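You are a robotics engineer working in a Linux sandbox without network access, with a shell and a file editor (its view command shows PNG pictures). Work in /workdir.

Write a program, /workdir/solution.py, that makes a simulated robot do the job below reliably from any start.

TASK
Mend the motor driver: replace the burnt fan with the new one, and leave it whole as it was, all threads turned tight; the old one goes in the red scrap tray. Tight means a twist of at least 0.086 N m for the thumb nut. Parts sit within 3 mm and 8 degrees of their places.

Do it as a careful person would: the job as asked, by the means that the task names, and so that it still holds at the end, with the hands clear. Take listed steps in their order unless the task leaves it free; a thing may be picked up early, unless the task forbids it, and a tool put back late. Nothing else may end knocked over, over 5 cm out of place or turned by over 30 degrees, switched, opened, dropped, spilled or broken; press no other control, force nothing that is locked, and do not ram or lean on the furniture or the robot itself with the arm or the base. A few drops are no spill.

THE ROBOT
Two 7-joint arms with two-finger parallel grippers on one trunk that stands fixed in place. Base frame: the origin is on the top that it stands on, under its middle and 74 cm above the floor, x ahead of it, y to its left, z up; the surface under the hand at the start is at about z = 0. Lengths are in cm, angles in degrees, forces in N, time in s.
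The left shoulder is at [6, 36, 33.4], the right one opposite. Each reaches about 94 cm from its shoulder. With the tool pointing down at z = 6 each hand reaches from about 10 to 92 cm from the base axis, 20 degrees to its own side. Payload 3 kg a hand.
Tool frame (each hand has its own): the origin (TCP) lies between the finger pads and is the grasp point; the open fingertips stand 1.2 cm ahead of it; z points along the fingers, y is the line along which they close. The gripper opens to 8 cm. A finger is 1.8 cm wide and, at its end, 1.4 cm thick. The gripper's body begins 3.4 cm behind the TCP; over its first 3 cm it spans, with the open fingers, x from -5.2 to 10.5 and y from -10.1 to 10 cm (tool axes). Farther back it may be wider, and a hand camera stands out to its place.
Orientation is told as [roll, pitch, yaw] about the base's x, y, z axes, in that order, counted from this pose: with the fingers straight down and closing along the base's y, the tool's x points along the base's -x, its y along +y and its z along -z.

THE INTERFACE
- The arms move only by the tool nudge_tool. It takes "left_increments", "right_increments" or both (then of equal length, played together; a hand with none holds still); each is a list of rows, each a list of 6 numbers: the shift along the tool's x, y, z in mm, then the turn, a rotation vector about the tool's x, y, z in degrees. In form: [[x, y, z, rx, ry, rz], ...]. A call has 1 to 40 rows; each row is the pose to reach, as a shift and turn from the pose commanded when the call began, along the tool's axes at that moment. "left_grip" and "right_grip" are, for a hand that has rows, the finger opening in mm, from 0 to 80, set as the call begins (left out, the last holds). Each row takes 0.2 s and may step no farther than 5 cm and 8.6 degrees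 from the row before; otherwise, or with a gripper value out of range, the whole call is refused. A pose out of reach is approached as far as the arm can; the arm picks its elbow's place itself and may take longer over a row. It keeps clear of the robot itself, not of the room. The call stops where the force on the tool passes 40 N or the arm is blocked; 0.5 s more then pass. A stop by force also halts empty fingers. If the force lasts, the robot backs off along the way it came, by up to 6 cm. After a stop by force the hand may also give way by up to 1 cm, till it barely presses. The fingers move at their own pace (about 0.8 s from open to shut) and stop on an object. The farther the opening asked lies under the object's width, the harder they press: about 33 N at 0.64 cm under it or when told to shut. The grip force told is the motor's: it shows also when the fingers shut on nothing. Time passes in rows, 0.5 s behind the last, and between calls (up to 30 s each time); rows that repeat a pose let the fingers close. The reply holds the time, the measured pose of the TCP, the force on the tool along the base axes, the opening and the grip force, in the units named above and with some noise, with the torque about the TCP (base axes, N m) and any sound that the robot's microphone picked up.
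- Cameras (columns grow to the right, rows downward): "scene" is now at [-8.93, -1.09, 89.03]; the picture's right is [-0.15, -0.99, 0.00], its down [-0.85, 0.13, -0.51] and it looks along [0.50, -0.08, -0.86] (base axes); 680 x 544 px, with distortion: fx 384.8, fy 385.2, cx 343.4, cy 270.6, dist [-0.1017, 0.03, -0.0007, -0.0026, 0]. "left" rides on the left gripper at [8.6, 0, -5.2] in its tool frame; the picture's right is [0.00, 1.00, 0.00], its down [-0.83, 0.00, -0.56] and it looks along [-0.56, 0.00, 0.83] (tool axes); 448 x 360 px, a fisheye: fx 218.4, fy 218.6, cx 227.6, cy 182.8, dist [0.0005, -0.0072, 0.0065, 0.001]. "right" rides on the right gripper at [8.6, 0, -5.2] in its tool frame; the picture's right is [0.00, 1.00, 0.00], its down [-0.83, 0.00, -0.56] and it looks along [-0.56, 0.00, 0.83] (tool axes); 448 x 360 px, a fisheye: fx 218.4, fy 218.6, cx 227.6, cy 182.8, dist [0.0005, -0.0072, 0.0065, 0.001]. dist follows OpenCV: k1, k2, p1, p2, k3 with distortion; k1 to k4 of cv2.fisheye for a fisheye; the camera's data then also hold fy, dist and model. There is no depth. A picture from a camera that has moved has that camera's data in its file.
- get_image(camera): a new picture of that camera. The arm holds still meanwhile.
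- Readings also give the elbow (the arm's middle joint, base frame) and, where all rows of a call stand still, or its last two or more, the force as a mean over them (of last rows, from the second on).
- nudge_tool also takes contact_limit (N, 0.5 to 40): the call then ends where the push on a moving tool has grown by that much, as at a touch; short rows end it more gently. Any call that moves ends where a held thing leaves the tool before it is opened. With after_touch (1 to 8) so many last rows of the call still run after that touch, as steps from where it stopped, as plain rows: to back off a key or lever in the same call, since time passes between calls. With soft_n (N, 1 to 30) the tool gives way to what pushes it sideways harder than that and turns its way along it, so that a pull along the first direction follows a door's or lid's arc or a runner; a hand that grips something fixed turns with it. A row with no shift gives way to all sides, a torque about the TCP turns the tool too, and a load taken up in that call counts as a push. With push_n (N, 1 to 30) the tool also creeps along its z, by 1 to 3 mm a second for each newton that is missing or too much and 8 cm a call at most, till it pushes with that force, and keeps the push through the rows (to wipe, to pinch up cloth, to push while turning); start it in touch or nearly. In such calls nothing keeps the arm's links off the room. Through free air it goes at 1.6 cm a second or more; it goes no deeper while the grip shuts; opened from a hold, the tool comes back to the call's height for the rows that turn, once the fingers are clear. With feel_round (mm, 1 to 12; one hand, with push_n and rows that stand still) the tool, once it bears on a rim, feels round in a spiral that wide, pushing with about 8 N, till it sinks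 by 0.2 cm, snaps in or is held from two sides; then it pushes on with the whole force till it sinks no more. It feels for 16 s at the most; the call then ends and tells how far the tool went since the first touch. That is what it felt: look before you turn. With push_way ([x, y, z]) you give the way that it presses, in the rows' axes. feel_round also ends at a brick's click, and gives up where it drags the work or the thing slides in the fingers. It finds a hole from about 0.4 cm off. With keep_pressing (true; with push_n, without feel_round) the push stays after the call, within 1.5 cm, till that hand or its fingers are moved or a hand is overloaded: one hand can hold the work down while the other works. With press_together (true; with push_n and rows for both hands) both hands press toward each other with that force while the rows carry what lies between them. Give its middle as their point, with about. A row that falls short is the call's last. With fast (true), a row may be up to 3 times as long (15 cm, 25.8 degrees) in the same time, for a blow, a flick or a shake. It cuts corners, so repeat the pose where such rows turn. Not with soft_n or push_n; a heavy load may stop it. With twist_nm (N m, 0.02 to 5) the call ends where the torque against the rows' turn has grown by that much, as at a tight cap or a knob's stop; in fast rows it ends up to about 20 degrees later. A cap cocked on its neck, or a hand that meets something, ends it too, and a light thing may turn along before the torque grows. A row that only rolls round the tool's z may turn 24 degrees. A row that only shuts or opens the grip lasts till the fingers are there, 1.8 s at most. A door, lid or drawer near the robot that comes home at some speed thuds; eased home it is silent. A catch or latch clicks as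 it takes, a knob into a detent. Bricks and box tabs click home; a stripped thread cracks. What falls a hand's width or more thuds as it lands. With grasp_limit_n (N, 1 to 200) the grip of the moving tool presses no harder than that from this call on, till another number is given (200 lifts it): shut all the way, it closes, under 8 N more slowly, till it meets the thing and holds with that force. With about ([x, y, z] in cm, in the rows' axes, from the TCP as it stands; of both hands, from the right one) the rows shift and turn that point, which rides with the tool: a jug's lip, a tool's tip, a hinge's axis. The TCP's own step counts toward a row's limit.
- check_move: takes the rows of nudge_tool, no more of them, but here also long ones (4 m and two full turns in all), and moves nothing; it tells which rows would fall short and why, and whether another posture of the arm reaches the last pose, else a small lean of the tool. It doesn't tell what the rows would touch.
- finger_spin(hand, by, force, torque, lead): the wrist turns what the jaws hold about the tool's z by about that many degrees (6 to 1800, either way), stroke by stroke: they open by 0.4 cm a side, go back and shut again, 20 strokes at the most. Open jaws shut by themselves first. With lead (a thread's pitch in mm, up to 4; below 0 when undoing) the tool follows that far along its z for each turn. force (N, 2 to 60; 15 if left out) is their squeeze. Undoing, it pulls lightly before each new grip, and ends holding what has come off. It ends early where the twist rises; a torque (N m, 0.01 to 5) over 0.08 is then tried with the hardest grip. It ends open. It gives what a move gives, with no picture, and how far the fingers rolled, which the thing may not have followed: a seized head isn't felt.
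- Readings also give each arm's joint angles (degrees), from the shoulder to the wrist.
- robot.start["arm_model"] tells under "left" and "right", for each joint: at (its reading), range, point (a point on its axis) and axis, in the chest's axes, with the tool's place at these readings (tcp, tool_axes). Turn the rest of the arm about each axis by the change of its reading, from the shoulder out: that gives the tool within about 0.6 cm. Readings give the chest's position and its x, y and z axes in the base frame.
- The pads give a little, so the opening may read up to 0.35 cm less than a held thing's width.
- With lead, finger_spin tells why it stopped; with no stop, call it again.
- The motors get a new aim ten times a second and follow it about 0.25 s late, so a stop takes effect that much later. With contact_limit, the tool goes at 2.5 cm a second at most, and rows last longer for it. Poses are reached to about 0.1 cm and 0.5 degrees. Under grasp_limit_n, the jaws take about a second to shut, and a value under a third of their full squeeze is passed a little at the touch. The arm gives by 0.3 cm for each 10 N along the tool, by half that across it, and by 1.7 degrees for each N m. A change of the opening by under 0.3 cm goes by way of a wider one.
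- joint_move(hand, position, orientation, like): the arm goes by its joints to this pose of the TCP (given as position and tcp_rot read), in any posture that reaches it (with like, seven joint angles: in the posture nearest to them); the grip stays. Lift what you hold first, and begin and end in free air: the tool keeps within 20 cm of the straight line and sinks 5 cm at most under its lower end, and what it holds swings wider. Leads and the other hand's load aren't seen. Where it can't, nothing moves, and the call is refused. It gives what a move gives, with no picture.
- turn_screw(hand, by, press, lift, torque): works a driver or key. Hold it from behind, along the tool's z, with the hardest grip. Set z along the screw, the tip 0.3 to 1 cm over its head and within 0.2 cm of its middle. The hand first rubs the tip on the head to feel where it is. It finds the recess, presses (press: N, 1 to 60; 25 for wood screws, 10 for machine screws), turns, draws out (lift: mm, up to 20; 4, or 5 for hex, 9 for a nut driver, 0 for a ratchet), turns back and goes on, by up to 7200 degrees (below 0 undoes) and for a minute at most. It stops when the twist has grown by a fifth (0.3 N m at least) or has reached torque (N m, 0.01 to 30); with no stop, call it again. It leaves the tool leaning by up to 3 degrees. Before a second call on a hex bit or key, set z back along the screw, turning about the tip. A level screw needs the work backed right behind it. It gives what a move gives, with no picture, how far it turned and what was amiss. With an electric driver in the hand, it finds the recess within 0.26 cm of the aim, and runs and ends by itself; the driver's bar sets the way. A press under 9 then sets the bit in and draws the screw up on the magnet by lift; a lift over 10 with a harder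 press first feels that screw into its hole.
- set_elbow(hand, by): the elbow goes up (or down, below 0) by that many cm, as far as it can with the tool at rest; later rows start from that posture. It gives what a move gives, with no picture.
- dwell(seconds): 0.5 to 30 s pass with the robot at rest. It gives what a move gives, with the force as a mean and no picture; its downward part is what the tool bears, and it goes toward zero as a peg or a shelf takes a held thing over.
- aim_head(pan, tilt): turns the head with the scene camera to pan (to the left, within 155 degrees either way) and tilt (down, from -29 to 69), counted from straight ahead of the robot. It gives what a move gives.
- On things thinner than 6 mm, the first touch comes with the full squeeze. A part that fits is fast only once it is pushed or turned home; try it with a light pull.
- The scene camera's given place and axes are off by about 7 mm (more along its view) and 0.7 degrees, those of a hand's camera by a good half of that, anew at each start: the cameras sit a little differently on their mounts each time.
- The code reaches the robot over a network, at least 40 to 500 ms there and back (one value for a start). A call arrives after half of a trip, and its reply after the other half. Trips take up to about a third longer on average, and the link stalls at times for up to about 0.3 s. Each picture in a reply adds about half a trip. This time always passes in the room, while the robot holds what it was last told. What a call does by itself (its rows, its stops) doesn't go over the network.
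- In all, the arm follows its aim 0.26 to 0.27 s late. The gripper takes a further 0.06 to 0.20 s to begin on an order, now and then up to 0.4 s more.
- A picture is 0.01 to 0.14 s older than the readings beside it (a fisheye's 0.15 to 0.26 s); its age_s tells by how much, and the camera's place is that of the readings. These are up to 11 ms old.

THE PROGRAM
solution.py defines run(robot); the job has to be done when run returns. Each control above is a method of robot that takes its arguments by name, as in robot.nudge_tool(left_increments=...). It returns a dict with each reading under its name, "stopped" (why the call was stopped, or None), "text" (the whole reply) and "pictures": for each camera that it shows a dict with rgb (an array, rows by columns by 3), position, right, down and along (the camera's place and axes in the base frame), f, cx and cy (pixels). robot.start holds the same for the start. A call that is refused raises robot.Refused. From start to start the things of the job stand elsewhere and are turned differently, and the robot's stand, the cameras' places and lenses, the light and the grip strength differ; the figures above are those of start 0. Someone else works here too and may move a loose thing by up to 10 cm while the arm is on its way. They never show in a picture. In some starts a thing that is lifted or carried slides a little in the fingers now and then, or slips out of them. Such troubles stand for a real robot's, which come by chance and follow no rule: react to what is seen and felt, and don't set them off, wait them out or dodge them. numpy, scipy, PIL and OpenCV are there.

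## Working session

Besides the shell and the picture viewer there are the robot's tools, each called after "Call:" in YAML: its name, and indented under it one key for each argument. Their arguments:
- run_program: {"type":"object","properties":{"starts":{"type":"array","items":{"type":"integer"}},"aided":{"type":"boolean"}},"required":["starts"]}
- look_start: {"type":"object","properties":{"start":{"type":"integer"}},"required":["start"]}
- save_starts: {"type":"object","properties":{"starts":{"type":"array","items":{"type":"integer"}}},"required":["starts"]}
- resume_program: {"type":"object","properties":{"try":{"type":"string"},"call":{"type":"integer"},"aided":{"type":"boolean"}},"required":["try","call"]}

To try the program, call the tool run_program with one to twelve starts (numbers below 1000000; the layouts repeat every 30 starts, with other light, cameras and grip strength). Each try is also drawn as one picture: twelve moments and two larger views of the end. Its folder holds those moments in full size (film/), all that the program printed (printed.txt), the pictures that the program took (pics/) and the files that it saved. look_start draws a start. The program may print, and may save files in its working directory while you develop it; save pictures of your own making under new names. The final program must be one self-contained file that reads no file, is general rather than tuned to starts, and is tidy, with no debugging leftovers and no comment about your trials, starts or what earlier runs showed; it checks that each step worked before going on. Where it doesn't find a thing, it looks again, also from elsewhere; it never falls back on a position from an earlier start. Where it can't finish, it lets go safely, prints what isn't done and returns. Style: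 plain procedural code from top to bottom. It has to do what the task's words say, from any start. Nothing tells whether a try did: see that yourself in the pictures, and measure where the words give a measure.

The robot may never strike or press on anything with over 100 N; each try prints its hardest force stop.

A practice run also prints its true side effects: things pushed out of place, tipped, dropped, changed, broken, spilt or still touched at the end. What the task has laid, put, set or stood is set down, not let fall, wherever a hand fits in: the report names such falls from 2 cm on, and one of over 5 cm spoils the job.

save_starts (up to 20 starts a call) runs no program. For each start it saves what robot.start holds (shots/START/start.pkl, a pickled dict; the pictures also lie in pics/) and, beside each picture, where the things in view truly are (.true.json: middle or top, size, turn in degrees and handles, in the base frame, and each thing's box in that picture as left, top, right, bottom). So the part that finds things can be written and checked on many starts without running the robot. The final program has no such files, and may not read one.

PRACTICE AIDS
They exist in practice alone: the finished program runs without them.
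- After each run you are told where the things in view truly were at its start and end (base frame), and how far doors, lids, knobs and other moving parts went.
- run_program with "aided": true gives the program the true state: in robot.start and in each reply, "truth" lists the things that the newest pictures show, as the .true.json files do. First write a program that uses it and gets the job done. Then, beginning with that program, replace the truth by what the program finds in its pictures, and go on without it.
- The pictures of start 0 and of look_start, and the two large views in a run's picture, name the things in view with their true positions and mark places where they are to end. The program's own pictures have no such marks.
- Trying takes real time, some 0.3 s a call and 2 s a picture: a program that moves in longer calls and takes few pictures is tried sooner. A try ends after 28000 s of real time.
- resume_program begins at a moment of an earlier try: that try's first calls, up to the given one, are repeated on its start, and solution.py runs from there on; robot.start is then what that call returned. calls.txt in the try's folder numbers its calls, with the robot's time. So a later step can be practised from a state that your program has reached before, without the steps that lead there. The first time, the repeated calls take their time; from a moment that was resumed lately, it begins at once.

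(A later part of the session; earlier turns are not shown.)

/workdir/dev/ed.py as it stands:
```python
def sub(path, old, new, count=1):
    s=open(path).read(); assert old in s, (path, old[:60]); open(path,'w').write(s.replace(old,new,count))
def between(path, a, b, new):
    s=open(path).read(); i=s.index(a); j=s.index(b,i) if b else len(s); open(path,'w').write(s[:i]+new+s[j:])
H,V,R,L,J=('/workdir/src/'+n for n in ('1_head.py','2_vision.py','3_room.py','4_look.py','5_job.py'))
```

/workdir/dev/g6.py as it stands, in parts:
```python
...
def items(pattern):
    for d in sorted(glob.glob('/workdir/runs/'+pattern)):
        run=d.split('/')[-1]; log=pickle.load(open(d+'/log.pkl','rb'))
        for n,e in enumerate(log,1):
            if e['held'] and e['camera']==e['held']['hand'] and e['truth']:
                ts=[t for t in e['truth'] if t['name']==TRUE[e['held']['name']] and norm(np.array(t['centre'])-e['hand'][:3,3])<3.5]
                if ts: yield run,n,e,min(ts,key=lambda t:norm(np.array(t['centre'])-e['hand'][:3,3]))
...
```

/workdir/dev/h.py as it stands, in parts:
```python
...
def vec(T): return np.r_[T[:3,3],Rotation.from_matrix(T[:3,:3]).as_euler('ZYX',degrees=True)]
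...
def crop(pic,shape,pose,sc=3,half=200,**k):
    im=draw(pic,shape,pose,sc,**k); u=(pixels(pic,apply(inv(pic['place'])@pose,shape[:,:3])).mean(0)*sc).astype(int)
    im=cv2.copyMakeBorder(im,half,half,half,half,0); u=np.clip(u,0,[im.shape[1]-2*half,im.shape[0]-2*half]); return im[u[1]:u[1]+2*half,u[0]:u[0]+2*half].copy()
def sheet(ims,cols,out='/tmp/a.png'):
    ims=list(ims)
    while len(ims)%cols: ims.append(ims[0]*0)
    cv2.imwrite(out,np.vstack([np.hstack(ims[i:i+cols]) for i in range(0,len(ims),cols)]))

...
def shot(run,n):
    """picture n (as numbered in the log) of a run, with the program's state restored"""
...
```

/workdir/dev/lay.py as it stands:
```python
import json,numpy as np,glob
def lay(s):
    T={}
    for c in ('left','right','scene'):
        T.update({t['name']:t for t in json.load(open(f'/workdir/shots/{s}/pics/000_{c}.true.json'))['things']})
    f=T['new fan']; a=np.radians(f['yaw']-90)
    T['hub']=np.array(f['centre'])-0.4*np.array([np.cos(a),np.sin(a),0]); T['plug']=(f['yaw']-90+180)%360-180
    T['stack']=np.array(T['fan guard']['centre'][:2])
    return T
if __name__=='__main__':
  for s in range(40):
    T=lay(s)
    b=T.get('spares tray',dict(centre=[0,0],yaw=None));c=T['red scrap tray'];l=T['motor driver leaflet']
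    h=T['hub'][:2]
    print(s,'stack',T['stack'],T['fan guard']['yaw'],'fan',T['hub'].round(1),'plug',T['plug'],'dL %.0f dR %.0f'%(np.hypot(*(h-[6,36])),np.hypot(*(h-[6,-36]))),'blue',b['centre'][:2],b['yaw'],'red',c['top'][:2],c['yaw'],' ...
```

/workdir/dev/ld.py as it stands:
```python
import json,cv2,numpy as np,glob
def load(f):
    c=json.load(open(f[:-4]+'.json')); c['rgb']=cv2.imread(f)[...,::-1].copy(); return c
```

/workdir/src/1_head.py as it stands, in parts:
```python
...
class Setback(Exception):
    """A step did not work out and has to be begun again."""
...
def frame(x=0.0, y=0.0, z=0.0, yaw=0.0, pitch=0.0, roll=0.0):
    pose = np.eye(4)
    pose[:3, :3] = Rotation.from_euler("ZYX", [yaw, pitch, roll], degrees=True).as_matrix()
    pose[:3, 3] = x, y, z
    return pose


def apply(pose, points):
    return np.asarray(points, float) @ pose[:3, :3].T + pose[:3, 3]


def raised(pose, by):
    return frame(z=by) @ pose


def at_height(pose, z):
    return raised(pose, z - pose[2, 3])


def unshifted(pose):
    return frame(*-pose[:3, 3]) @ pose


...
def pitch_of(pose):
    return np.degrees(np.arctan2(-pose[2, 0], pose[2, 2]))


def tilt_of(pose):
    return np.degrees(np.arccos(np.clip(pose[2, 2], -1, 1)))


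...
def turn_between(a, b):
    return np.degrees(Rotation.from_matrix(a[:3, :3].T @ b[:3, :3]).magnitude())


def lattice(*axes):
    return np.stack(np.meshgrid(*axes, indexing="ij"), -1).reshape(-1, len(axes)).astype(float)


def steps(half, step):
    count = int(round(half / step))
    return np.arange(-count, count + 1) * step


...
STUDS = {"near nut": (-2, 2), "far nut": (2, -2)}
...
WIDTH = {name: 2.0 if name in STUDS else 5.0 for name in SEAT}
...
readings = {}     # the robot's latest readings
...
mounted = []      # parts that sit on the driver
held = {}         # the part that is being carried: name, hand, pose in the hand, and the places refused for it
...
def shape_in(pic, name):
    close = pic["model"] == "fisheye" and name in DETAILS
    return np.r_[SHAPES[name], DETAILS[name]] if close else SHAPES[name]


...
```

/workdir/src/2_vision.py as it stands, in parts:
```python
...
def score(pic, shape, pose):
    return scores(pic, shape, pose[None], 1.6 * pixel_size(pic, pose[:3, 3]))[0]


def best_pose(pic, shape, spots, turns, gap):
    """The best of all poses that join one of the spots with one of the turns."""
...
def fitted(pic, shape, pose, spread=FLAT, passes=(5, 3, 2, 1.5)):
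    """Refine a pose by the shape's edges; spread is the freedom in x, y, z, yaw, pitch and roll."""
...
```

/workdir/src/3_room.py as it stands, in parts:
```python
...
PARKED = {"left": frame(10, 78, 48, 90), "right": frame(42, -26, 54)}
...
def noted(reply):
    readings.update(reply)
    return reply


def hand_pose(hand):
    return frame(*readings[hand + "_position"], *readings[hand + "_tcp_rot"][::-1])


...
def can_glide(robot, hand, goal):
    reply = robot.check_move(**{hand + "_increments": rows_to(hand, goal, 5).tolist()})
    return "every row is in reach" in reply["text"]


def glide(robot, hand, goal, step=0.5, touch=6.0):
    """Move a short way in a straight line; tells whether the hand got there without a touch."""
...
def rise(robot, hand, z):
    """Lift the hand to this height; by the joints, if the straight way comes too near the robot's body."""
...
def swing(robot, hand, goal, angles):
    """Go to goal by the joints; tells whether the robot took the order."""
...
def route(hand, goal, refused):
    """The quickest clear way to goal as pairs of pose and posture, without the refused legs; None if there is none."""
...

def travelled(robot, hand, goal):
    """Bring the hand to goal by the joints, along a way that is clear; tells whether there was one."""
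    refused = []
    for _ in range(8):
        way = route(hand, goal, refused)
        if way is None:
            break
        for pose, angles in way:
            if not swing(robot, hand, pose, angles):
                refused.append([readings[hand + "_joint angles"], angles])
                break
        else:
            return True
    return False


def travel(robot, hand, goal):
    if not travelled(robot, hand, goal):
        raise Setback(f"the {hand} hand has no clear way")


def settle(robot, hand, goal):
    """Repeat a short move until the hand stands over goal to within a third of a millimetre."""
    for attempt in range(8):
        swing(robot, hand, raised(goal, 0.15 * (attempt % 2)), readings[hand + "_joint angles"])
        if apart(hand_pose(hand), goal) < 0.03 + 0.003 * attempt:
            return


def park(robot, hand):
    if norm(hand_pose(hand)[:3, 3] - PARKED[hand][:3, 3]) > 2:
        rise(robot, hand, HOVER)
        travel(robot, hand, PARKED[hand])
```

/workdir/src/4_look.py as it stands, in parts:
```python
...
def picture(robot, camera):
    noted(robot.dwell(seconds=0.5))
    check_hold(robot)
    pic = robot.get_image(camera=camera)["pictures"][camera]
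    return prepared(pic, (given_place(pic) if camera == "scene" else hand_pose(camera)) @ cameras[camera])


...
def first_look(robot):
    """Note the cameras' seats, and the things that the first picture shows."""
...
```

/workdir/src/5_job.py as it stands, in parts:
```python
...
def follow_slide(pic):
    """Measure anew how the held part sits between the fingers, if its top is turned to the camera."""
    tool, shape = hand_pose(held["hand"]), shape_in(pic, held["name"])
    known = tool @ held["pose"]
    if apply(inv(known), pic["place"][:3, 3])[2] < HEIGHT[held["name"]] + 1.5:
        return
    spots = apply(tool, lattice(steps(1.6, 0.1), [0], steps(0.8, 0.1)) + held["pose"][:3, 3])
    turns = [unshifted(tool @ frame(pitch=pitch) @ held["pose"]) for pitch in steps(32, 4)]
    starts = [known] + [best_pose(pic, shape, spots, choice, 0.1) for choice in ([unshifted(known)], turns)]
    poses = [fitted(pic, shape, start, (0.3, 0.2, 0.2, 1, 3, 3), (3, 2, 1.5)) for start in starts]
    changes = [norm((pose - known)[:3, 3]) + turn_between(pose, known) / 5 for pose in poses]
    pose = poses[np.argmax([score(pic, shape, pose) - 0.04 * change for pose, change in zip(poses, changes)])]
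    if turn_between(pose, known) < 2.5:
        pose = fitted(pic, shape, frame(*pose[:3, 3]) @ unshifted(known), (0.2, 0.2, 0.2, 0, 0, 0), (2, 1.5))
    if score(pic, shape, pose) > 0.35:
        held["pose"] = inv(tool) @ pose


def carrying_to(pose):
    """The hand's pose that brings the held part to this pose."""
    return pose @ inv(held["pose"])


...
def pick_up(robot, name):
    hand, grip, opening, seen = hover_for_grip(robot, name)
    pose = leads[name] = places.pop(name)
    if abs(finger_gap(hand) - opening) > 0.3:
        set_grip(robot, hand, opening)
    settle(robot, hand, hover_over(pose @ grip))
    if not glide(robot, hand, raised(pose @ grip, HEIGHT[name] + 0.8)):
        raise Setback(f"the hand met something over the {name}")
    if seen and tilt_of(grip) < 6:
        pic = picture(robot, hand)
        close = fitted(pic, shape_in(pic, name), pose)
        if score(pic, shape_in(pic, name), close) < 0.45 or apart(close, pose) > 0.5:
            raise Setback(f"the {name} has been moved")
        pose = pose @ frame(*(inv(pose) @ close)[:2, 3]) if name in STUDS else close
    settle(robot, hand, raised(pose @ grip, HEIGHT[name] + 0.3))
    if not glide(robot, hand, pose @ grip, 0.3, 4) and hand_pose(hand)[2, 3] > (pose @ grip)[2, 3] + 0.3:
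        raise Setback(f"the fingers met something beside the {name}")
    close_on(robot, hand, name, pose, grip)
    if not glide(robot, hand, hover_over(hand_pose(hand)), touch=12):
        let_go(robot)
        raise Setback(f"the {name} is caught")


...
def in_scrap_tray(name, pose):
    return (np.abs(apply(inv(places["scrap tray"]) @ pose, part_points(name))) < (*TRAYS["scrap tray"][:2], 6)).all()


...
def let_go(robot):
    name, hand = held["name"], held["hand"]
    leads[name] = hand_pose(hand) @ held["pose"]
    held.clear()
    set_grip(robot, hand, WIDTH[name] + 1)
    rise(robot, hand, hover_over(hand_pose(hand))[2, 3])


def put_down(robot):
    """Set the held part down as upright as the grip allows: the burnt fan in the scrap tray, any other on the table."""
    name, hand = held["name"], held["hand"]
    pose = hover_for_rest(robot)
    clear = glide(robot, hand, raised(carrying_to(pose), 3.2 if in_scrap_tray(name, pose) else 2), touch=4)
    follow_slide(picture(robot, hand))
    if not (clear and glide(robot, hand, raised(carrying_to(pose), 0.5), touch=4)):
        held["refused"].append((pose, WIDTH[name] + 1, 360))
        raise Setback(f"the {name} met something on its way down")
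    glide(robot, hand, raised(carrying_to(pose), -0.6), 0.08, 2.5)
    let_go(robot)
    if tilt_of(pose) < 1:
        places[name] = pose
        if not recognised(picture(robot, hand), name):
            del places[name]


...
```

```bash
cd /workdir/dev && cat > /tmp/v.py <<'EOF'
from h import *
ims=[]
for n in (13,14):
    pic=shot('028_start19',n); name=held['name']; tool=hand_pose('left'); sh=shape_in(pic,name)
    print(vec(held['pose']))
    for p in (frame(0.75,0,-1.76),frame(-0.13,0,-1.0,0,-14.4),frame(0.75,0,-1.76,0,-14.4)):
        f=fitted(pic,sh,tool@p,(0.2,0.2,0.2,0,0,0),(2,1.5))
        print(n,vec(inv(tool)@f).round(2),round(score(pic,sh,f),2)); ims.append(crop(pic,sh,f,5,200))
sheet(ims,3)
EOF
PYTHONPATH=. python3 /tmp/v.py; cat g7.py
```

```text
from g6 import *
import collections
E=collections.defaultdict(list)
for run,n,e,t in items('02[35]_start*'):
    if run=='025_start19' or abs(e['held']['pose'][0,2])>0.1 and e['held']['name'] in STUDS: continue
    pic=shot(run,n); name=held['name']; before=held['pose'].copy(); follow_slide(pic); p=hand_pose(held['hand'])@held['pose']
    c=apply(p,[-0.4*(name in FANS),0,HEIGHT[name]/2]); err=c-t['centre']; de=tilt_of(p)-t['tilt']
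    E[name].append(np.r_[apply(unshifted(inv(hand_pose(held['hand']))),err),de])
    if norm(err)>0.25 or abs(de)>3: print(run,n,name,err.round(2),'tilt %.0f true %d'%(tilt_of(p),t['tilt']),vec(before).round(2))
for k,v in E.items(): print(k,len(v),np.mean(v,0).round(2),np.std(v,0).round(2))Traceback (most recent call last):
  File "/tmp/v.py", line 1, in <module>
    from h import *
  File "/workdir/dev/h.py", line 2, in <module>
    for f in sorted(glob.glob('/workdir/src/[0-9]_*.py')): exec(compile(open(f).read(),f,'exec'))
                                                           ~~~~^^^^^^^^^^^^^^^^^^^^^^^^^^^^^^^^^^
  File "/workdir/src/1_head.py", line 11, in <module>
    import cv2
ModuleNotFoundError: No module named 'cv2'
```

View /tmp/a.png

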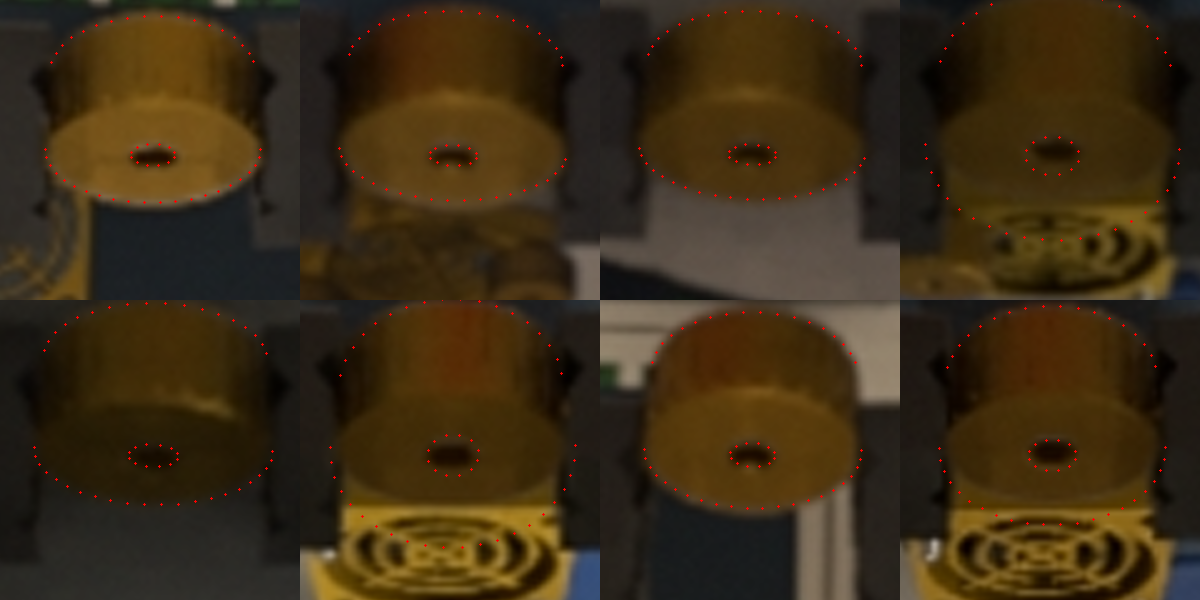

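```bash
cd /workdir/dev && cp /tmp/v.py v.py && python3 v.py
```

```text
[-0.    0.   -1.45  0.    0.    0.  ]
13 [ 0.72 -0.01 -1.79  0.   -0.    0.  ] 0.28
13 [ -0.11  -0.01  -1.02  -0.   -14.4   -0.  ] 0.65
13 [  0.75   0.01  -1.73   0.   -14.4   -0.  ] 0.22
[ -0.13149212  -0.02093914  -1.00495911  -0.0016227  -14.4247192    0.27427729]
14 [ 0.73 -0.01 -1.8  -0.    0.    0.  ] 0.4
14 [ -0.13  -0.02  -1.    -0.   -14.4    0.  ] 0.36
14 [  0.78  -0.01  -1.79  -0.   -14.4    0.  ] 0.48
```

View /tmp/a.png

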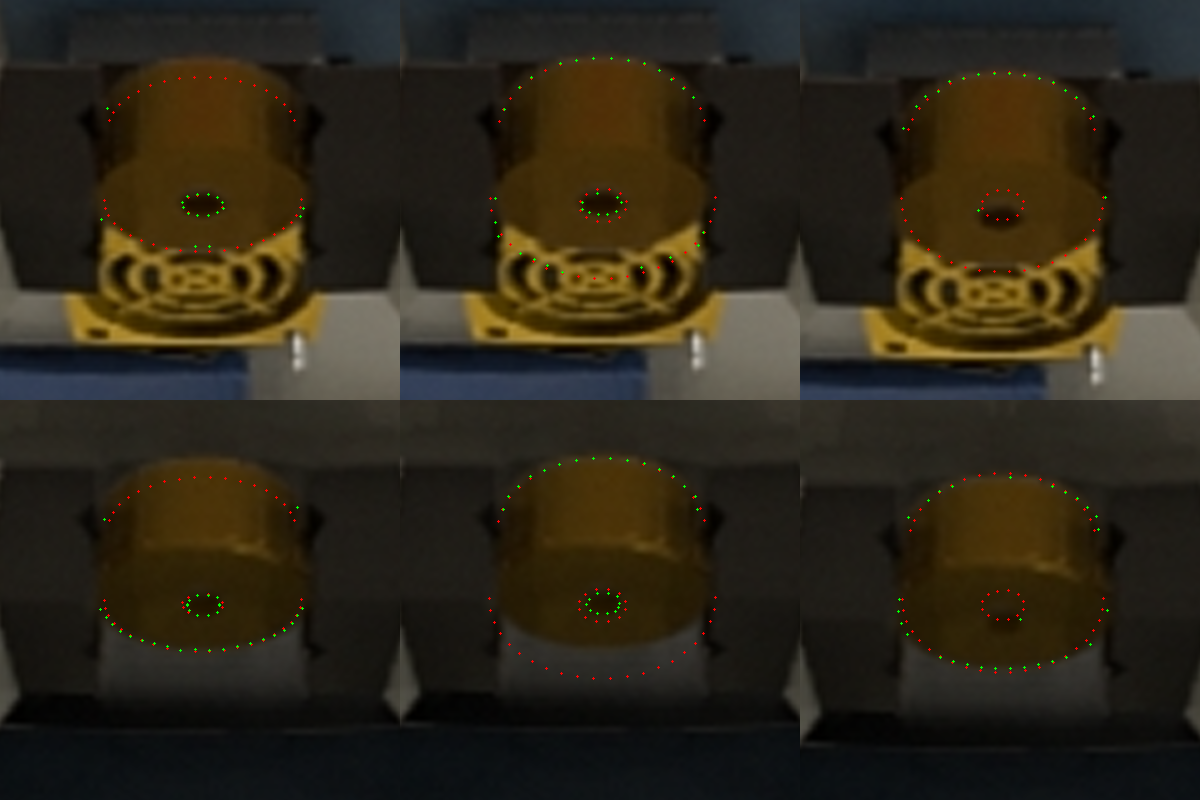

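```bash
cd /workdir/dev && cat g6.py | head -30 && cat > v.py <<'EOF'
from g6 import *
import h
for run,n,e,t in items('02[358]_start*'):
    if e['held']['name'] not in STUDS or run in('025_start19',): continue
    pic=shot(run,n); name=held['name']; tool=hand_pose('left'); shape=shape_in(pic,name)
    c=apply(inv(tool),t['centre'])
    known=tool@frame(0,0,-1.45)
    spots = apply(tool, lattice(steps(1.6, 0.1), [0], steps(0.8, 0.1)) + [0,0,-1.45])
    turns = [unshifted(tool @ frame(pitch=pitch)) for pitch in steps(32, 4)]
    starts = [known] + [best_pose(pic, shape, spots, choice, 0.1) for choice in ([unshifted(known)], turns)]
    poses = [fitted(pic, shape, start, (0.3, 0.2, 0.2, 1, 3, 3), (3, 2, 1.5)) for start in starts]
    flat=fitted(pic, shape, known, (0.2, 0.2, 0.2, 0, 0, 0), (2, 1.5))
    print(run,n,'true',c[[0,2]].round(1),t['tilt'],'tool %.0f'%tilt_of(tool),' | '.join('%.2f %.2f p%.0f s%.2f'%(*apply(inv(tool)@p,[0,0,0.7])[[0,2]],pitch_of(inv(tool)@p),score(pic,shape,p)) for p in [flat]+poses),flush=True)
EOF
OMP_NUM_THREADS=1 timeout 570 python3 v.py > /tmp/v.txt; wc -l /tmp/v.txt; python3 - <<'EOF'
import re
for l in open('/tmp/v.txt'):
    ps=[int(x) for x in re.findall(r' p(-?\d+)',l)]; ss=[float(x) for x in re.findall(r' s(-?[\d.]+)',l)]
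    if max(map(abs,ps))>4 or ss[0]<0.45: print(l.strip())
EOF
```

```text
from h import *
# held-part pictures: truth against the fits
TRUE = {"new fan": "new fan", "burnt fan": "burnt fan", "guard": "fan guard", "filter": "dust filter", "near nut": "thumb nut", "far nut": "thumb nut"}
def items(pattern):
    for d in sorted(glob.glob('/workdir/runs/'+pattern)):
        run=d.split('/')[-1]; log=pickle.load(open(d+'/log.pkl','rb'))
        for n,e in enumerate(log,1):
            if e['held'] and e['camera']==e['held']['hand'] and e['truth']:
                ts=[t for t in e['truth'] if t['name']==TRUE[e['held']['name']] and norm(np.array(t['centre'])-e['hand'][:3,3])<3.5]
                if ts: yield run,n,e,min(ts,key=lambda t:norm(np.array(t['centre'])-e['hand'][:3,3]))
if __name__=='__main__':
    ims=[]
    for run,n,e,t in items('02[35]_start*'):
        if e['held']['name'] not in STUDS or run=='025_start19': continue
        pic=shot(run,n); name=held['name']; before=held['pose'].copy(); follow_slide(pic); p=hand_pose(held['hand'])@held['pose']
        err=centre_of(name,p)-t['centre']; de=tilt_of(p)-t['tilt']
        if norm(err)>0.2 or abs(de)>3:
            sh=shape_in(pic,name); known=hand_pose(held['hand'])@before
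            print(run,n,err.round(2),'tilt %.0f true %d'%(tilt_of(p),t['tilt']),'score %.2f known %.2f'%(score(pic,sh,p),score(pic,sh,fitted(pic,sh,known,(0.3,0.2,0.2,1,3,3),(3,2,1.5)))),vec(before).round(2))
            if len(ims)<8: ims.append(crop(pic,sh,p,5,150,edges=False))
    sheet(ims,4)
204 /tmp/v.txt
025_start12 9 true [-0.1 -0.8] 0 tool 0 -0.01 -0.81 p0 s0.46 | -0.12 -0.75 p0 s0.49 | -0.20 -0.71 p0 s0.51 | -0.49 -0.33 p-19 s0.56
025_start12 13 true [-0.  -0.7] 0 tool 0 0.01 -0.73 p0 s0.65 | 0.03 -0.74 p0 s0.64 | 0.03 -0.74 p0 s0.64 | -0.29 -0.58 p5 s0.62
025_start15 13 true [ 0.  -0.8] 0 tool 0 -0.09 -0.65 p-0 s0.46 | -0.15 -0.61 p-1 s0.46 | -0.21 -0.57 p-0 s0.46 | -0.34 -0.26 p-24 s0.55
025_start15 14 true [-0.  -0.7] 24 tool 24 0.01 -0.76 p0 s0.43 | 0.01 -0.76 p0 s0.43 | 0.01 -0.76 p0 s0.43 | -0.17 -0.64 p4 s0.42
025_start3 9 true [-0.  -1.7] 0 tool 0 -0.03 -0.88 p-0 s0.23 | -0.07 -0.85 p-0 s0.23 | -0.11 -1.65 p1 s0.87 | -0.21 -1.58 p3 s0.84
025_start3 10 true [-0.  -1.7] 3 tool 3 -0.02 -0.79 p-0 s0.14 | -0.07 -0.80 p-0 s0.16 | -0.11 -1.65 p1 s0.87 | -0.22 -1.58 p3 s0.85
025_start4 13 true [-0.  -0.7] 0 tool 0 -0.04 -0.63 p-0 s0.49 | -0.05 -0.62 p-0 s0.48 | -0.03 -0.64 p-0 s0.48 | -0.33 -0.31 p-11 s0.58
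028_start0 13 true [-0.  -0.8] 0 tool 0 -0.10 -0.75 p-0 s0.53 | -0.14 -0.72 p-0 s0.53 | -0.11 -0.74 p-0 s0.53 | -0.22 -0.53 p-15 s0.64
028_start0 59 true [ 0.3 -0.7] 0 tool 0 0.03 -0.72 p0 s0.19 | 0.20 -0.64 p1 s0.74 | 0.34 -0.73 p1 s0.74 | 0.06 -0.55 p4 s0.73
028_start18 13 true [-0.  -0.9] 0 tool 0 -0.08 -0.81 p0 s0.53 | -0.16 -0.77 p-0 s0.54 | -0.16 -0.77 p-0 s0.54 | -0.16 -0.64 p-16 s0.62
028_start19 13 true [ 0.  -0.7] 0 tool 0 -0.05 -0.65 p-0 s0.46 | -0.07 -0.63 p-0 s0.45 | -0.51 -0.33 p0 s0.47 | -0.31 -0.33 p-14 s0.64
028_start20 9 true [ 0.  -0.7] 0 tool 0 -0.00 -0.69 p0 s0.65 | -0.01 -0.68 p0 s0.64 | -0.06 -0.64 p1 s0.63 | -0.19 -0.58 p5 s0.66
028_start26 13 true [ 0.  -0.8] 0 tool 0 0.01 -0.74 p0 s0.39 | -0.00 -0.73 p0 s0.39 | -0.64 -0.30 p0 s0.40 | -0.23 -0.41 p-20 s0.51
028_start8 13 true [-0.  -0.7] 0 tool 0 -0.03 -0.69 p0 s0.53 | -0.04 -0.68 p0 s0.53 | -0.13 -0.63 p-0 s0.53 | -0.16 -0.62 p5 s0.53
```

```bash
cd /workdir && cat > /tmp/e.py <<'EOF'
exec(open('/workdir/dev/ed.py').read())
between(R,"def travelled(robot, hand, goal):","def travel(robot, hand, goal):",'''def off_body(pose):
    """The pose, shifted a little away from the nearest of the robot's neck and shoulders."""
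    columns = [np.zeros(2)] + [arm["point"][0][:2] for arm in readings["arm_model"].values()]
    away = min((pose[:2, 3] - column for column in columns), key=norm)
    return frame(*4 * away / norm(away)) @ pose


def travelled(robot, hand, goal):
    """Bring the hand to goal along a way that is clear; tells whether there was one.

    The arm goes by its joints. Close to its body the robot refuses that, so there the last bit is a straight one.
    """
    refused = []
    for end in (goal, off_body(goal)) * 4:
        way = route(hand, end, refused)
        if way is None and end is goal:
            break
        for pose, angles in way or []:
            if not swing(robot, hand, pose, angles):
                refused.append([readings[hand + "_joint angles"], angles])
                break
            if pose is end:
                return end is goal or (can_glide(robot, hand, goal) and glide(robot, hand, goal))
    return False


''')
sub(J,"score(pic, shape, pose) - 0.04 * change for pose, change in zip(poses, changes)])]","score(pic, shape, pose) - doubt for pose, doubt in zip(poses, doubts)])]")
sub(J,"    changes = [norm((pose - known)[:3, 3]) + turn_between(pose, known) / 5 for pose in poses]","    doubts = [min(0.07 * norm((pose - known)[:3, 3]) + 0.014 * turn_between(pose, known), 0.28) for pose in poses]")
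between(J,"    clear = glide(robot, hand, raised(carrying_to(pose), 3.2","    let_go(robot)\n    if tilt_of(pose) < 1:",'''    for height in (3.2 if in_scrap_tray(name, pose) else 2, 0.5):
        clear = glide(robot, hand, raised(carrying_to(pose), height), touch=4)
        if height > 1 or not clear:
            follow_slide(picture(robot, hand))
        if not clear and hand_pose(hand)[2, 3] > carrying_to(pose)[2, 3] + 0.4:
            held["refused"].append((pose, WIDTH[name] + 1, 360))
            raise Setback(f"the {name} met something on its way down")
    if clear:
        glide(robot, hand, raised(carrying_to(pose), -0.6), 0.08, 2.5)
''')
EOF
python3 /tmp/e.py; grep -n "def put_down" -A22 src/5_job.py
cat > dev/x_probe2.py <<'EOF'

def _run(robot):
    noted(robot.start); mounted[:] = ["burnt fan", "filter", "guard", *STUDS]
    first_look(robot)
    for hand in PARKED: rise(robot, hand, 38)
    park(robot, 'right')
    for goal in (frame(22.4, -28.9, 13, -141), frame(21, -27, 13, -21), frame(20.5, -30, 13, -90), frame(12, -10, 13, 0), frame(10, -9, 13, -20), frame(12, 0, 13, 180), frame(11.5, 4, 13, 180)):
        print('-----')
        if travelled(robot, 'left', goal):
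            settle(robot, 'left', goal)
            low = at_height(goal, 5)
            if can_glide(robot, 'left', low): glide(robot, 'left', low); rise(robot, 'left', 13)
        travelled(robot, 'left', frame(30, 3, 14))
EOF
./build.sh dev dev/x_probe2.py
```

```text
261:def put_down(robot):
262-    """Set the held part down as upright as the grip allows: the burnt fan in the scrap tray, any other on the table."""
263-    name, hand = held["name"], held["hand"]
264-    pose = hover_for_rest(robot)
265-    for height in (3.2 if in_scrap_tray(name, pose) else 2, 0.5):
266-        clear = glide(robot, hand, raised(carrying_to(pose), height), touch=4)
267-        if height > 1 or not clear:
268-            follow_slide(picture(robot, hand))
269-        if not clear and hand_pose(hand)[2, 3] > carrying_to(pose)[2, 3] + 0.4:
270-            held["refused"].append((pose, WIDTH[name] + 1, 360))
271-            raise Setback(f"the {name} met something on its way down")
272-    if clear:
273-        glide(robot, hand, raised(carrying_to(pose), -0.6), 0.08, 2.5)
274-    let_go(robot)
275-    if tilt_of(pose) < 1:
276-        places[name] = pose
277-        if not recognised(picture(robot, hand), name):
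278-            del places[name]
279-
280-
281-# ---------------------------------------------------------------- the steps of the job
282-
283-def reach_onto_stack(robot, name, goal):
1728 solution.py
```

Call:
run_program:
  starts: [18]
  aided: true

```text
start 18: the program ran to its end; ended at 155 s after 59 calls; force stops 0; side effects: none; picture: runs/030_start18/film.png
truly, at the start (base frame, cm): new fan middle [34.8, 32.1, 1.0], turned -148.0 degrees; dust filter middle [27.1, -3.7, 7.4], turned -90.0 degrees; fan guard middle [27.1, -3.7, 8.3], turned -90.0 degrees; thumb nut middle [25.1, -1.7, 9.5], turned -90.0 degrees; thumb nut middle [29.1, -5.7, 9.5], turned -90.0 degrees; burnt fan middle [26.7, -3.7, 6.0], turned -90.0 degrees; red scrap tray top [21.8, -29.5, 0.4], turned -81.0 degrees; motor driver leaflet middle [49.4, -14.7, 13.3], turned -77.0 degrees; new fan rotor middle [35.0, 31.7, 1.0], turned to -0.0 degrees (shut 0.0, open 360.0); scrap tray middle [21.8, -29.5, 1.5], turned -81.0 degrees; spares tray middle [27.4, 26.3, 0.7], turned -61.0 degrees; motor driver middle [26.0, -1.2, 4.8], turned -90.0 degrees
truly, at the end (base frame, cm): new fan middle [34.8, 32.1, 1.0], turned -148.0 degrees; dust filter middle [27.1, -3.7, 7.4], turned -90.0 degrees; fan guard middle [27.1, -3.7, 8.3], turned -90.0 degrees; thumb nut middle [25.1, -1.7, 9.5], turned -90.0 degrees; thumb nut middle [29.1, -5.7, 9.5], turned -90.0 degrees; burnt fan middle [26.7, -3.7, 6.0], turned -90.0 degrees; red scrap tray top [21.8, -29.5, 0.4], turned -81.0 degrees; motor driver middle [26.0, -1.2, 4.8], turned -90.0 degrees; motor driver leaflet middle [49.4, -14.7, 13.3], turned -77.0 degrees; spares tray middle [27.4, 26.3, 0.7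], turned -61.0 degrees; new fan rotor middle [35.0, 31.7, 1.0], turned to -0.0 degrees (shut 0.0, open 360.0); scrap tray middle [21.8, -29.5, 1.5], turned -81.0 degrees
truly, parts that move: new fan rotor turns from 0 (shut) to 360 (open) degrees: -0 at the start, -0 to -0 on the way, -0 at the end
```

```bash
cd /workdir && cut -c1-250 runs/030_start18/printed.txt | grep -v '^ *$'
```

```text
     0  survey pic (driver leaflet scrap tray spares tray) -> () 
     0  likeliest pic new fan 0.40 -> ([35.42,31.45,-0.0,33.94,0.0,-0.0] 0.97) 
     0  spotted pic new fan 0.40 -> [35.42,31.45,-0.0,-56.06,-0.0,-0.0] 
    18  rise left 38 -> None at [51.91,20.7,38.02,0.0,0.0,0.0] j3 7 gap 8.02 F[0.3, -0.2, 0.8] T-0.05 
    24  rise right 38 -> None at [45.26,-36.03,38.01,0.0,0.0,0.0] j3 0 gap 8.00 F[-1.1, -1.0, 0.2] T0.01 
    24  rise right 13.00 -> None at [45.26,-36.03,38.01,0.0,0.0,0.0] j3 0 gap 8.00 F[-1.1, -1.0, 0.2] T0.01 
    26  travelled right [42.0,-26.0,54.0,0.0,0.0,0.0] -> True at [42.0,-26.03,54.0,-0.0,-0.1,-0.1] j3 0 gap 8.00 F[0.1, 0.6, -0.3] T-0.01 
-----
    26  route [[24, 0, 34, -141], [24, -16, 16, -141], [22, -29, 13, -141]] cpu 3.7 
    34  REFUSED left [22.4,-28.9,13.0,-141.0,0.0,0.0] [ 76.  35.   0.  99.   0.  46. -65.]
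    36  can_glide left [22.4,-28.9,13.0,-141.0,0.0,0.0] -> True at [26.08,-27.35,12.96,-140.9,0.0,-0.2] j3 2 gap 8.02 F[-0.1, -0.1, -0.3] T0.0 
    40  glide left [22.4,-28.9,13.0,-141.0,0.0,0.0] -> True at [22.47,-28.86,13.09,-140.9,0.0,0.0] j3 14 gap 8.02 F[-0.3, -0.5, -0.8] T-0.01 
    40  travelled left [22.4,-28.9,13.0,-141.0,0.0,0.0] -> True at [22.47,-28.86,13.09,-140.9,0.0,0.0] j3 14 gap 8.02 F[-0.3, -0.5, -0.8] T-0.01 
    42  settle left [22.4,-28.9,13.0,-141.0,0.0,0.0] -> None at [22.39,-28.93,13.14,-140.9,0.0,0.0] j3 14 gap 8.02 F[0.0, -0.9, -1.0] T-0.01 
    42  can_glide left [22.4,-28.9,5.0,-141.0,0.0,0.0] -> True at [22.39,-28.93,13.14,-140.9,0.0,0.0] j3 14 gap 8.02 F[0.0, -0.9, -1.0] T-0.01 
    46  glide left [22.4,-28.9,5.0,-141.0,0.0,0.0] -> True at [22.39,-28.9,5.01,-140.9,0.0,0.0] j3 13 gap 8.02 F[-0.3, 0.4, 0.5] T0.02 
    50  rise left 13 -> None at [22.34,-28.85,13.0,-140.9,0.0,0.0] j3 15 gap 8.02 F[-0.4, -0.4, -1.5] T-0.03 
    54  travelled left [30.0,3.0,14.0,0.0,0.0,0.0] -> True at [30.03,3.04,14.01,-0.1,-0.1,-0.3] j3 1 gap 8.02 F[0.5, 0.0, -0.5] T-0.01 
-----
    54  REFUSED left [21.0,-27.0,13.0,-21.0,0.0,0.0] [ 77.  32.   0. 105.   0.  43.  56.]
    56  can_glide left [21.0,-27.0,13.0,-21.0,0.0,0.0] -> True at [24.41,-24.95,12.96,-21.1,0.0,0.0] j3 -1 gap 8.02 F[-0.1, -0.1, 0.3] T-0.01 
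    59  glide left [21.0,-27.0,13.0,-21.0,0.0,0.0] -> True at [21.0,-26.92,13.04,-21.1,0.0,-0.1] j3 12 gap 8.02 F[0.0, -0.3, -0.1] T0.0 
    59  travelled left [21.0,-27.0,13.0,-21.0,0.0,0.0] -> True at [21.0,-26.92,13.04,-21.1,0.0,-0.1] j3 12 gap 8.02 F[0.0, -0.3, -0.1] T0.0 
    63  settle left [21.0,-27.0,13.0,-21.0,0.0,0.0] -> None at [20.97,-27.02,13.14,-21.1,0.0,-0.1] j3 13 gap 8.02 F[-0.1, 0.0, -0.8] T0.02 
    63  can_glide left [21.0,-27.0,5.0,-21.0,0.0,0.0] -> False at [20.97,-27.02,13.14,-21.1,0.0,-0.1] j3 13 gap 8.02 F[-0.1, 0.0, -0.8] T0.02 
    66  travelled left [30.0,3.0,14.0,0.0,0.0,0.0] -> True at [29.96,3.01,13.96,0.1,-0.3,-0.1] j3 3 gap 8.02 F[0.1, 0.5, 0.0] T-0.01 
-----
    66  route None cpu 14.6 [51.2, -1.8, 2.9, 155.1, -0.2, 26.5, 54.3]
    66  travelled left [20.5,-30.0,13.0,-90.0,0.0,0.0] -> False at [29.96,3.01,13.96,0.1,-0.3,-0.1] j3 3 gap 8.02 F[0.1, 0.5, 0.0] T-0.01 
    81  travelled left [30.0,3.0,14.0,0.0,0.0,0.0] -> True at [29.96,3.0,13.96,0.0,-0.2,0.0] j3 3 gap 8.02 F[0.8, 0.1, -0.6] T-0.02 
-----
    83  travelled left [12.0,-10.0,13.0,0.0,0.0,0.0] -> True at [11.95,-9.96,12.96,0.1,0.0,0.0] j3 2 gap 8.02 F[-0.2, 0.3, 0.6] T-0.02 
    85  settle left [12.0,-10.0,13.0,0.0,0.0,0.0] -> None at [11.98,-9.98,13.14,0.0,0.0,-0.1] j3 2 gap 8.02 F[0.2, 0.4, 0.5] T-0.01 
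    85  can_glide left [12.0,-10.0,5.0,0.0,0.0,0.0] -> True at [11.98,-9.98,13.14,0.0,0.0,-0.1] j3 2 gap 8.02 F[0.2, 0.4, 0.5] T-0.01 
    90  glide left [12.0,-10.0,5.0,0.0,0.0,0.0] -> True at [12.05,-10.02,5.03,0.0,0.0,-0.1] j3 4 gap 8.02 F[-0.2, 0.5, 0.4] T-0.02 
    94  rise left 13 -> None at [12.12,-9.92,12.95,0.1,0.0,-0.1] j3 6 gap 8.02 F[-0.8, 0.8, -1.1] T0.01 
    96  travelled left [30.0,3.0,14.0,0.0,0.0,0.0] -> True at [30.03,3.05,14.03,0.1,0.0,-0.1] j3 -5 gap 8.02 F[-0.1, 0.5, 0.8] T0.0 
-----
    98  travelled left [10.0,-9.0,13.0,-20.0,0.0,0.0] -> True at [9.94,-9.05,13.02,-20.1,0.0,0.3] j3 49 gap 8.02 F[-0.1, 0.5, 0.2] T0.01 
   100  settle left [10.0,-9.0,13.0,-20.0,0.0,0.0] -> None at [9.99,-9.0,13.15,-20.0,0.0,0.3] j3 49 gap 8.02 F[0.2, 0.5, 0.0] T0.02 
   100  can_glide left [10.0,-9.0,5.0,-20.0,0.0,0.0] -> True at [9.99,-9.0,13.15,-20.0,0.0,0.3] j3 49 gap 8.02 F[0.2, 0.5, 0.0] T0.02 
   104  glide left [10.0,-9.0,5.0,-20.0,0.0,0.0] -> True at [9.98,-9.09,5.03,-20.0,0.0,-0.2] j3 31 gap 8.02 F[0.5, -0.3, 0.6] T0.03 
   108  rise left 13 -> None at [10.01,-9.07,12.89,-20.0,0.0,-0.2] j3 48 gap 8.02 F[-0.4, 0.3, 0.2] T-0.01 
   110  travelled left [30.0,3.0,14.0,0.0,0.0,0.0] -> True at [29.98,3.0,13.99,0.1,0.0,0.1] j3 16 gap 8.02 F[0.1, 0.9, 0.8] T-0.03 
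-----
   115  travelled left [12.0,0.0,13.0,180.0,0.0,0.0] -> True at [11.98,0.01,12.97,180.0,0.2,0.1] j3 4 gap 8.02 F[0.0, -0.3, 0.0] T-0.01 
   116  settle left [12.0,0.0,13.0,180.0,0.0,0.0] -> None at [11.99,-0.0,12.97,-179.9,0.2,0.1] j3 4 gap 8.02 F[-0.1, 0.4, 0.5] T0.0 
   116  can_glide left [12.0,0.0,5.0,180.0,0.0,0.0] -> True at [11.99,-0.0,12.97,-179.9,0.2,0.1] j3 4 gap 8.02 F[-0.1, 0.4, 0.5] T0.0 
   120  glide left [12.0,0.0,5.0,180.0,0.0,0.0] -> True at [11.92,0.05,5.08,-179.9,-0.3,0.0] j3 3 gap 8.02 F[-0.2, 0.0, -1.3] T0.0 
   124  rise left 13 -> None at [12.03,-0.04,13.05,-179.9,-0.3,0.0] j3 6 gap 8.02 F[-0.1, -0.3, 0.5] T-0.01 
   129  travelled left [30.0,3.0,14.0,0.0,0.0,0.0] -> True at [30.01,3.03,14.01,0.0,0.1,0.0] j3 5 gap 8.02 F[-0.2, 0.0, 0.1] T0.01 
-----
   134  travelled left [11.5,4.0,13.0,180.0,0.0,0.0] -> True at [11.53,3.97,13.02,179.8,-0.0,-0.1] j3 -1 gap 8.02 F[-0.2, -0.9, -0.7] T0.0 
   142  settle left [11.5,4.0,13.0,180.0,0.0,0.0] -> None at [11.53,3.96,13.15,179.9,0.0,-0.1] j3 -1 gap 8.02 F[-0.1, 0.8, 0.0] T-0.03 
   142  can_glide left [11.5,4.0,5.0,180.0,0.0,0.0] -> True at [11.53,3.96,13.15,179.9,0.0,-0.1] j3 -1 gap 8.02 F[-0.1, 0.8, 0.0] T-0.03 
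   146  glide left [11.5,4.0,5.0,180.0,0.0,0.0] -> True at [11.49,4.01,4.94,179.9,0.0,-0.1] j3 -0 gap 8.02 F[0.1, 0.1, 0.2] T-0.01 
   150  rise left 13 -> None at [11.41,4.1,13.07,179.9,0.0,-0.1] j3 0 gap 8.02 F[-0.3, -0.1, 0.0] T0.01 
   155  travelled left [30.0,3.0,14.0,0.0,0.0,0.0] -> True at [30.05,3.0,13.96,0.0,0.0,0.1] j3 4 gap 8.02 F[-0.2, 0.7, -0.5] T0.03 
cameras {'left': '[-8.57,0.01,5.2,90.0,-0.03,145.81]', 'right': '[-8.57,0.0,5.18,90.01,-0.03,145.8]', 'scene': '[0.0,0.0,0.0,0.0,0.0,0.0]'}
```

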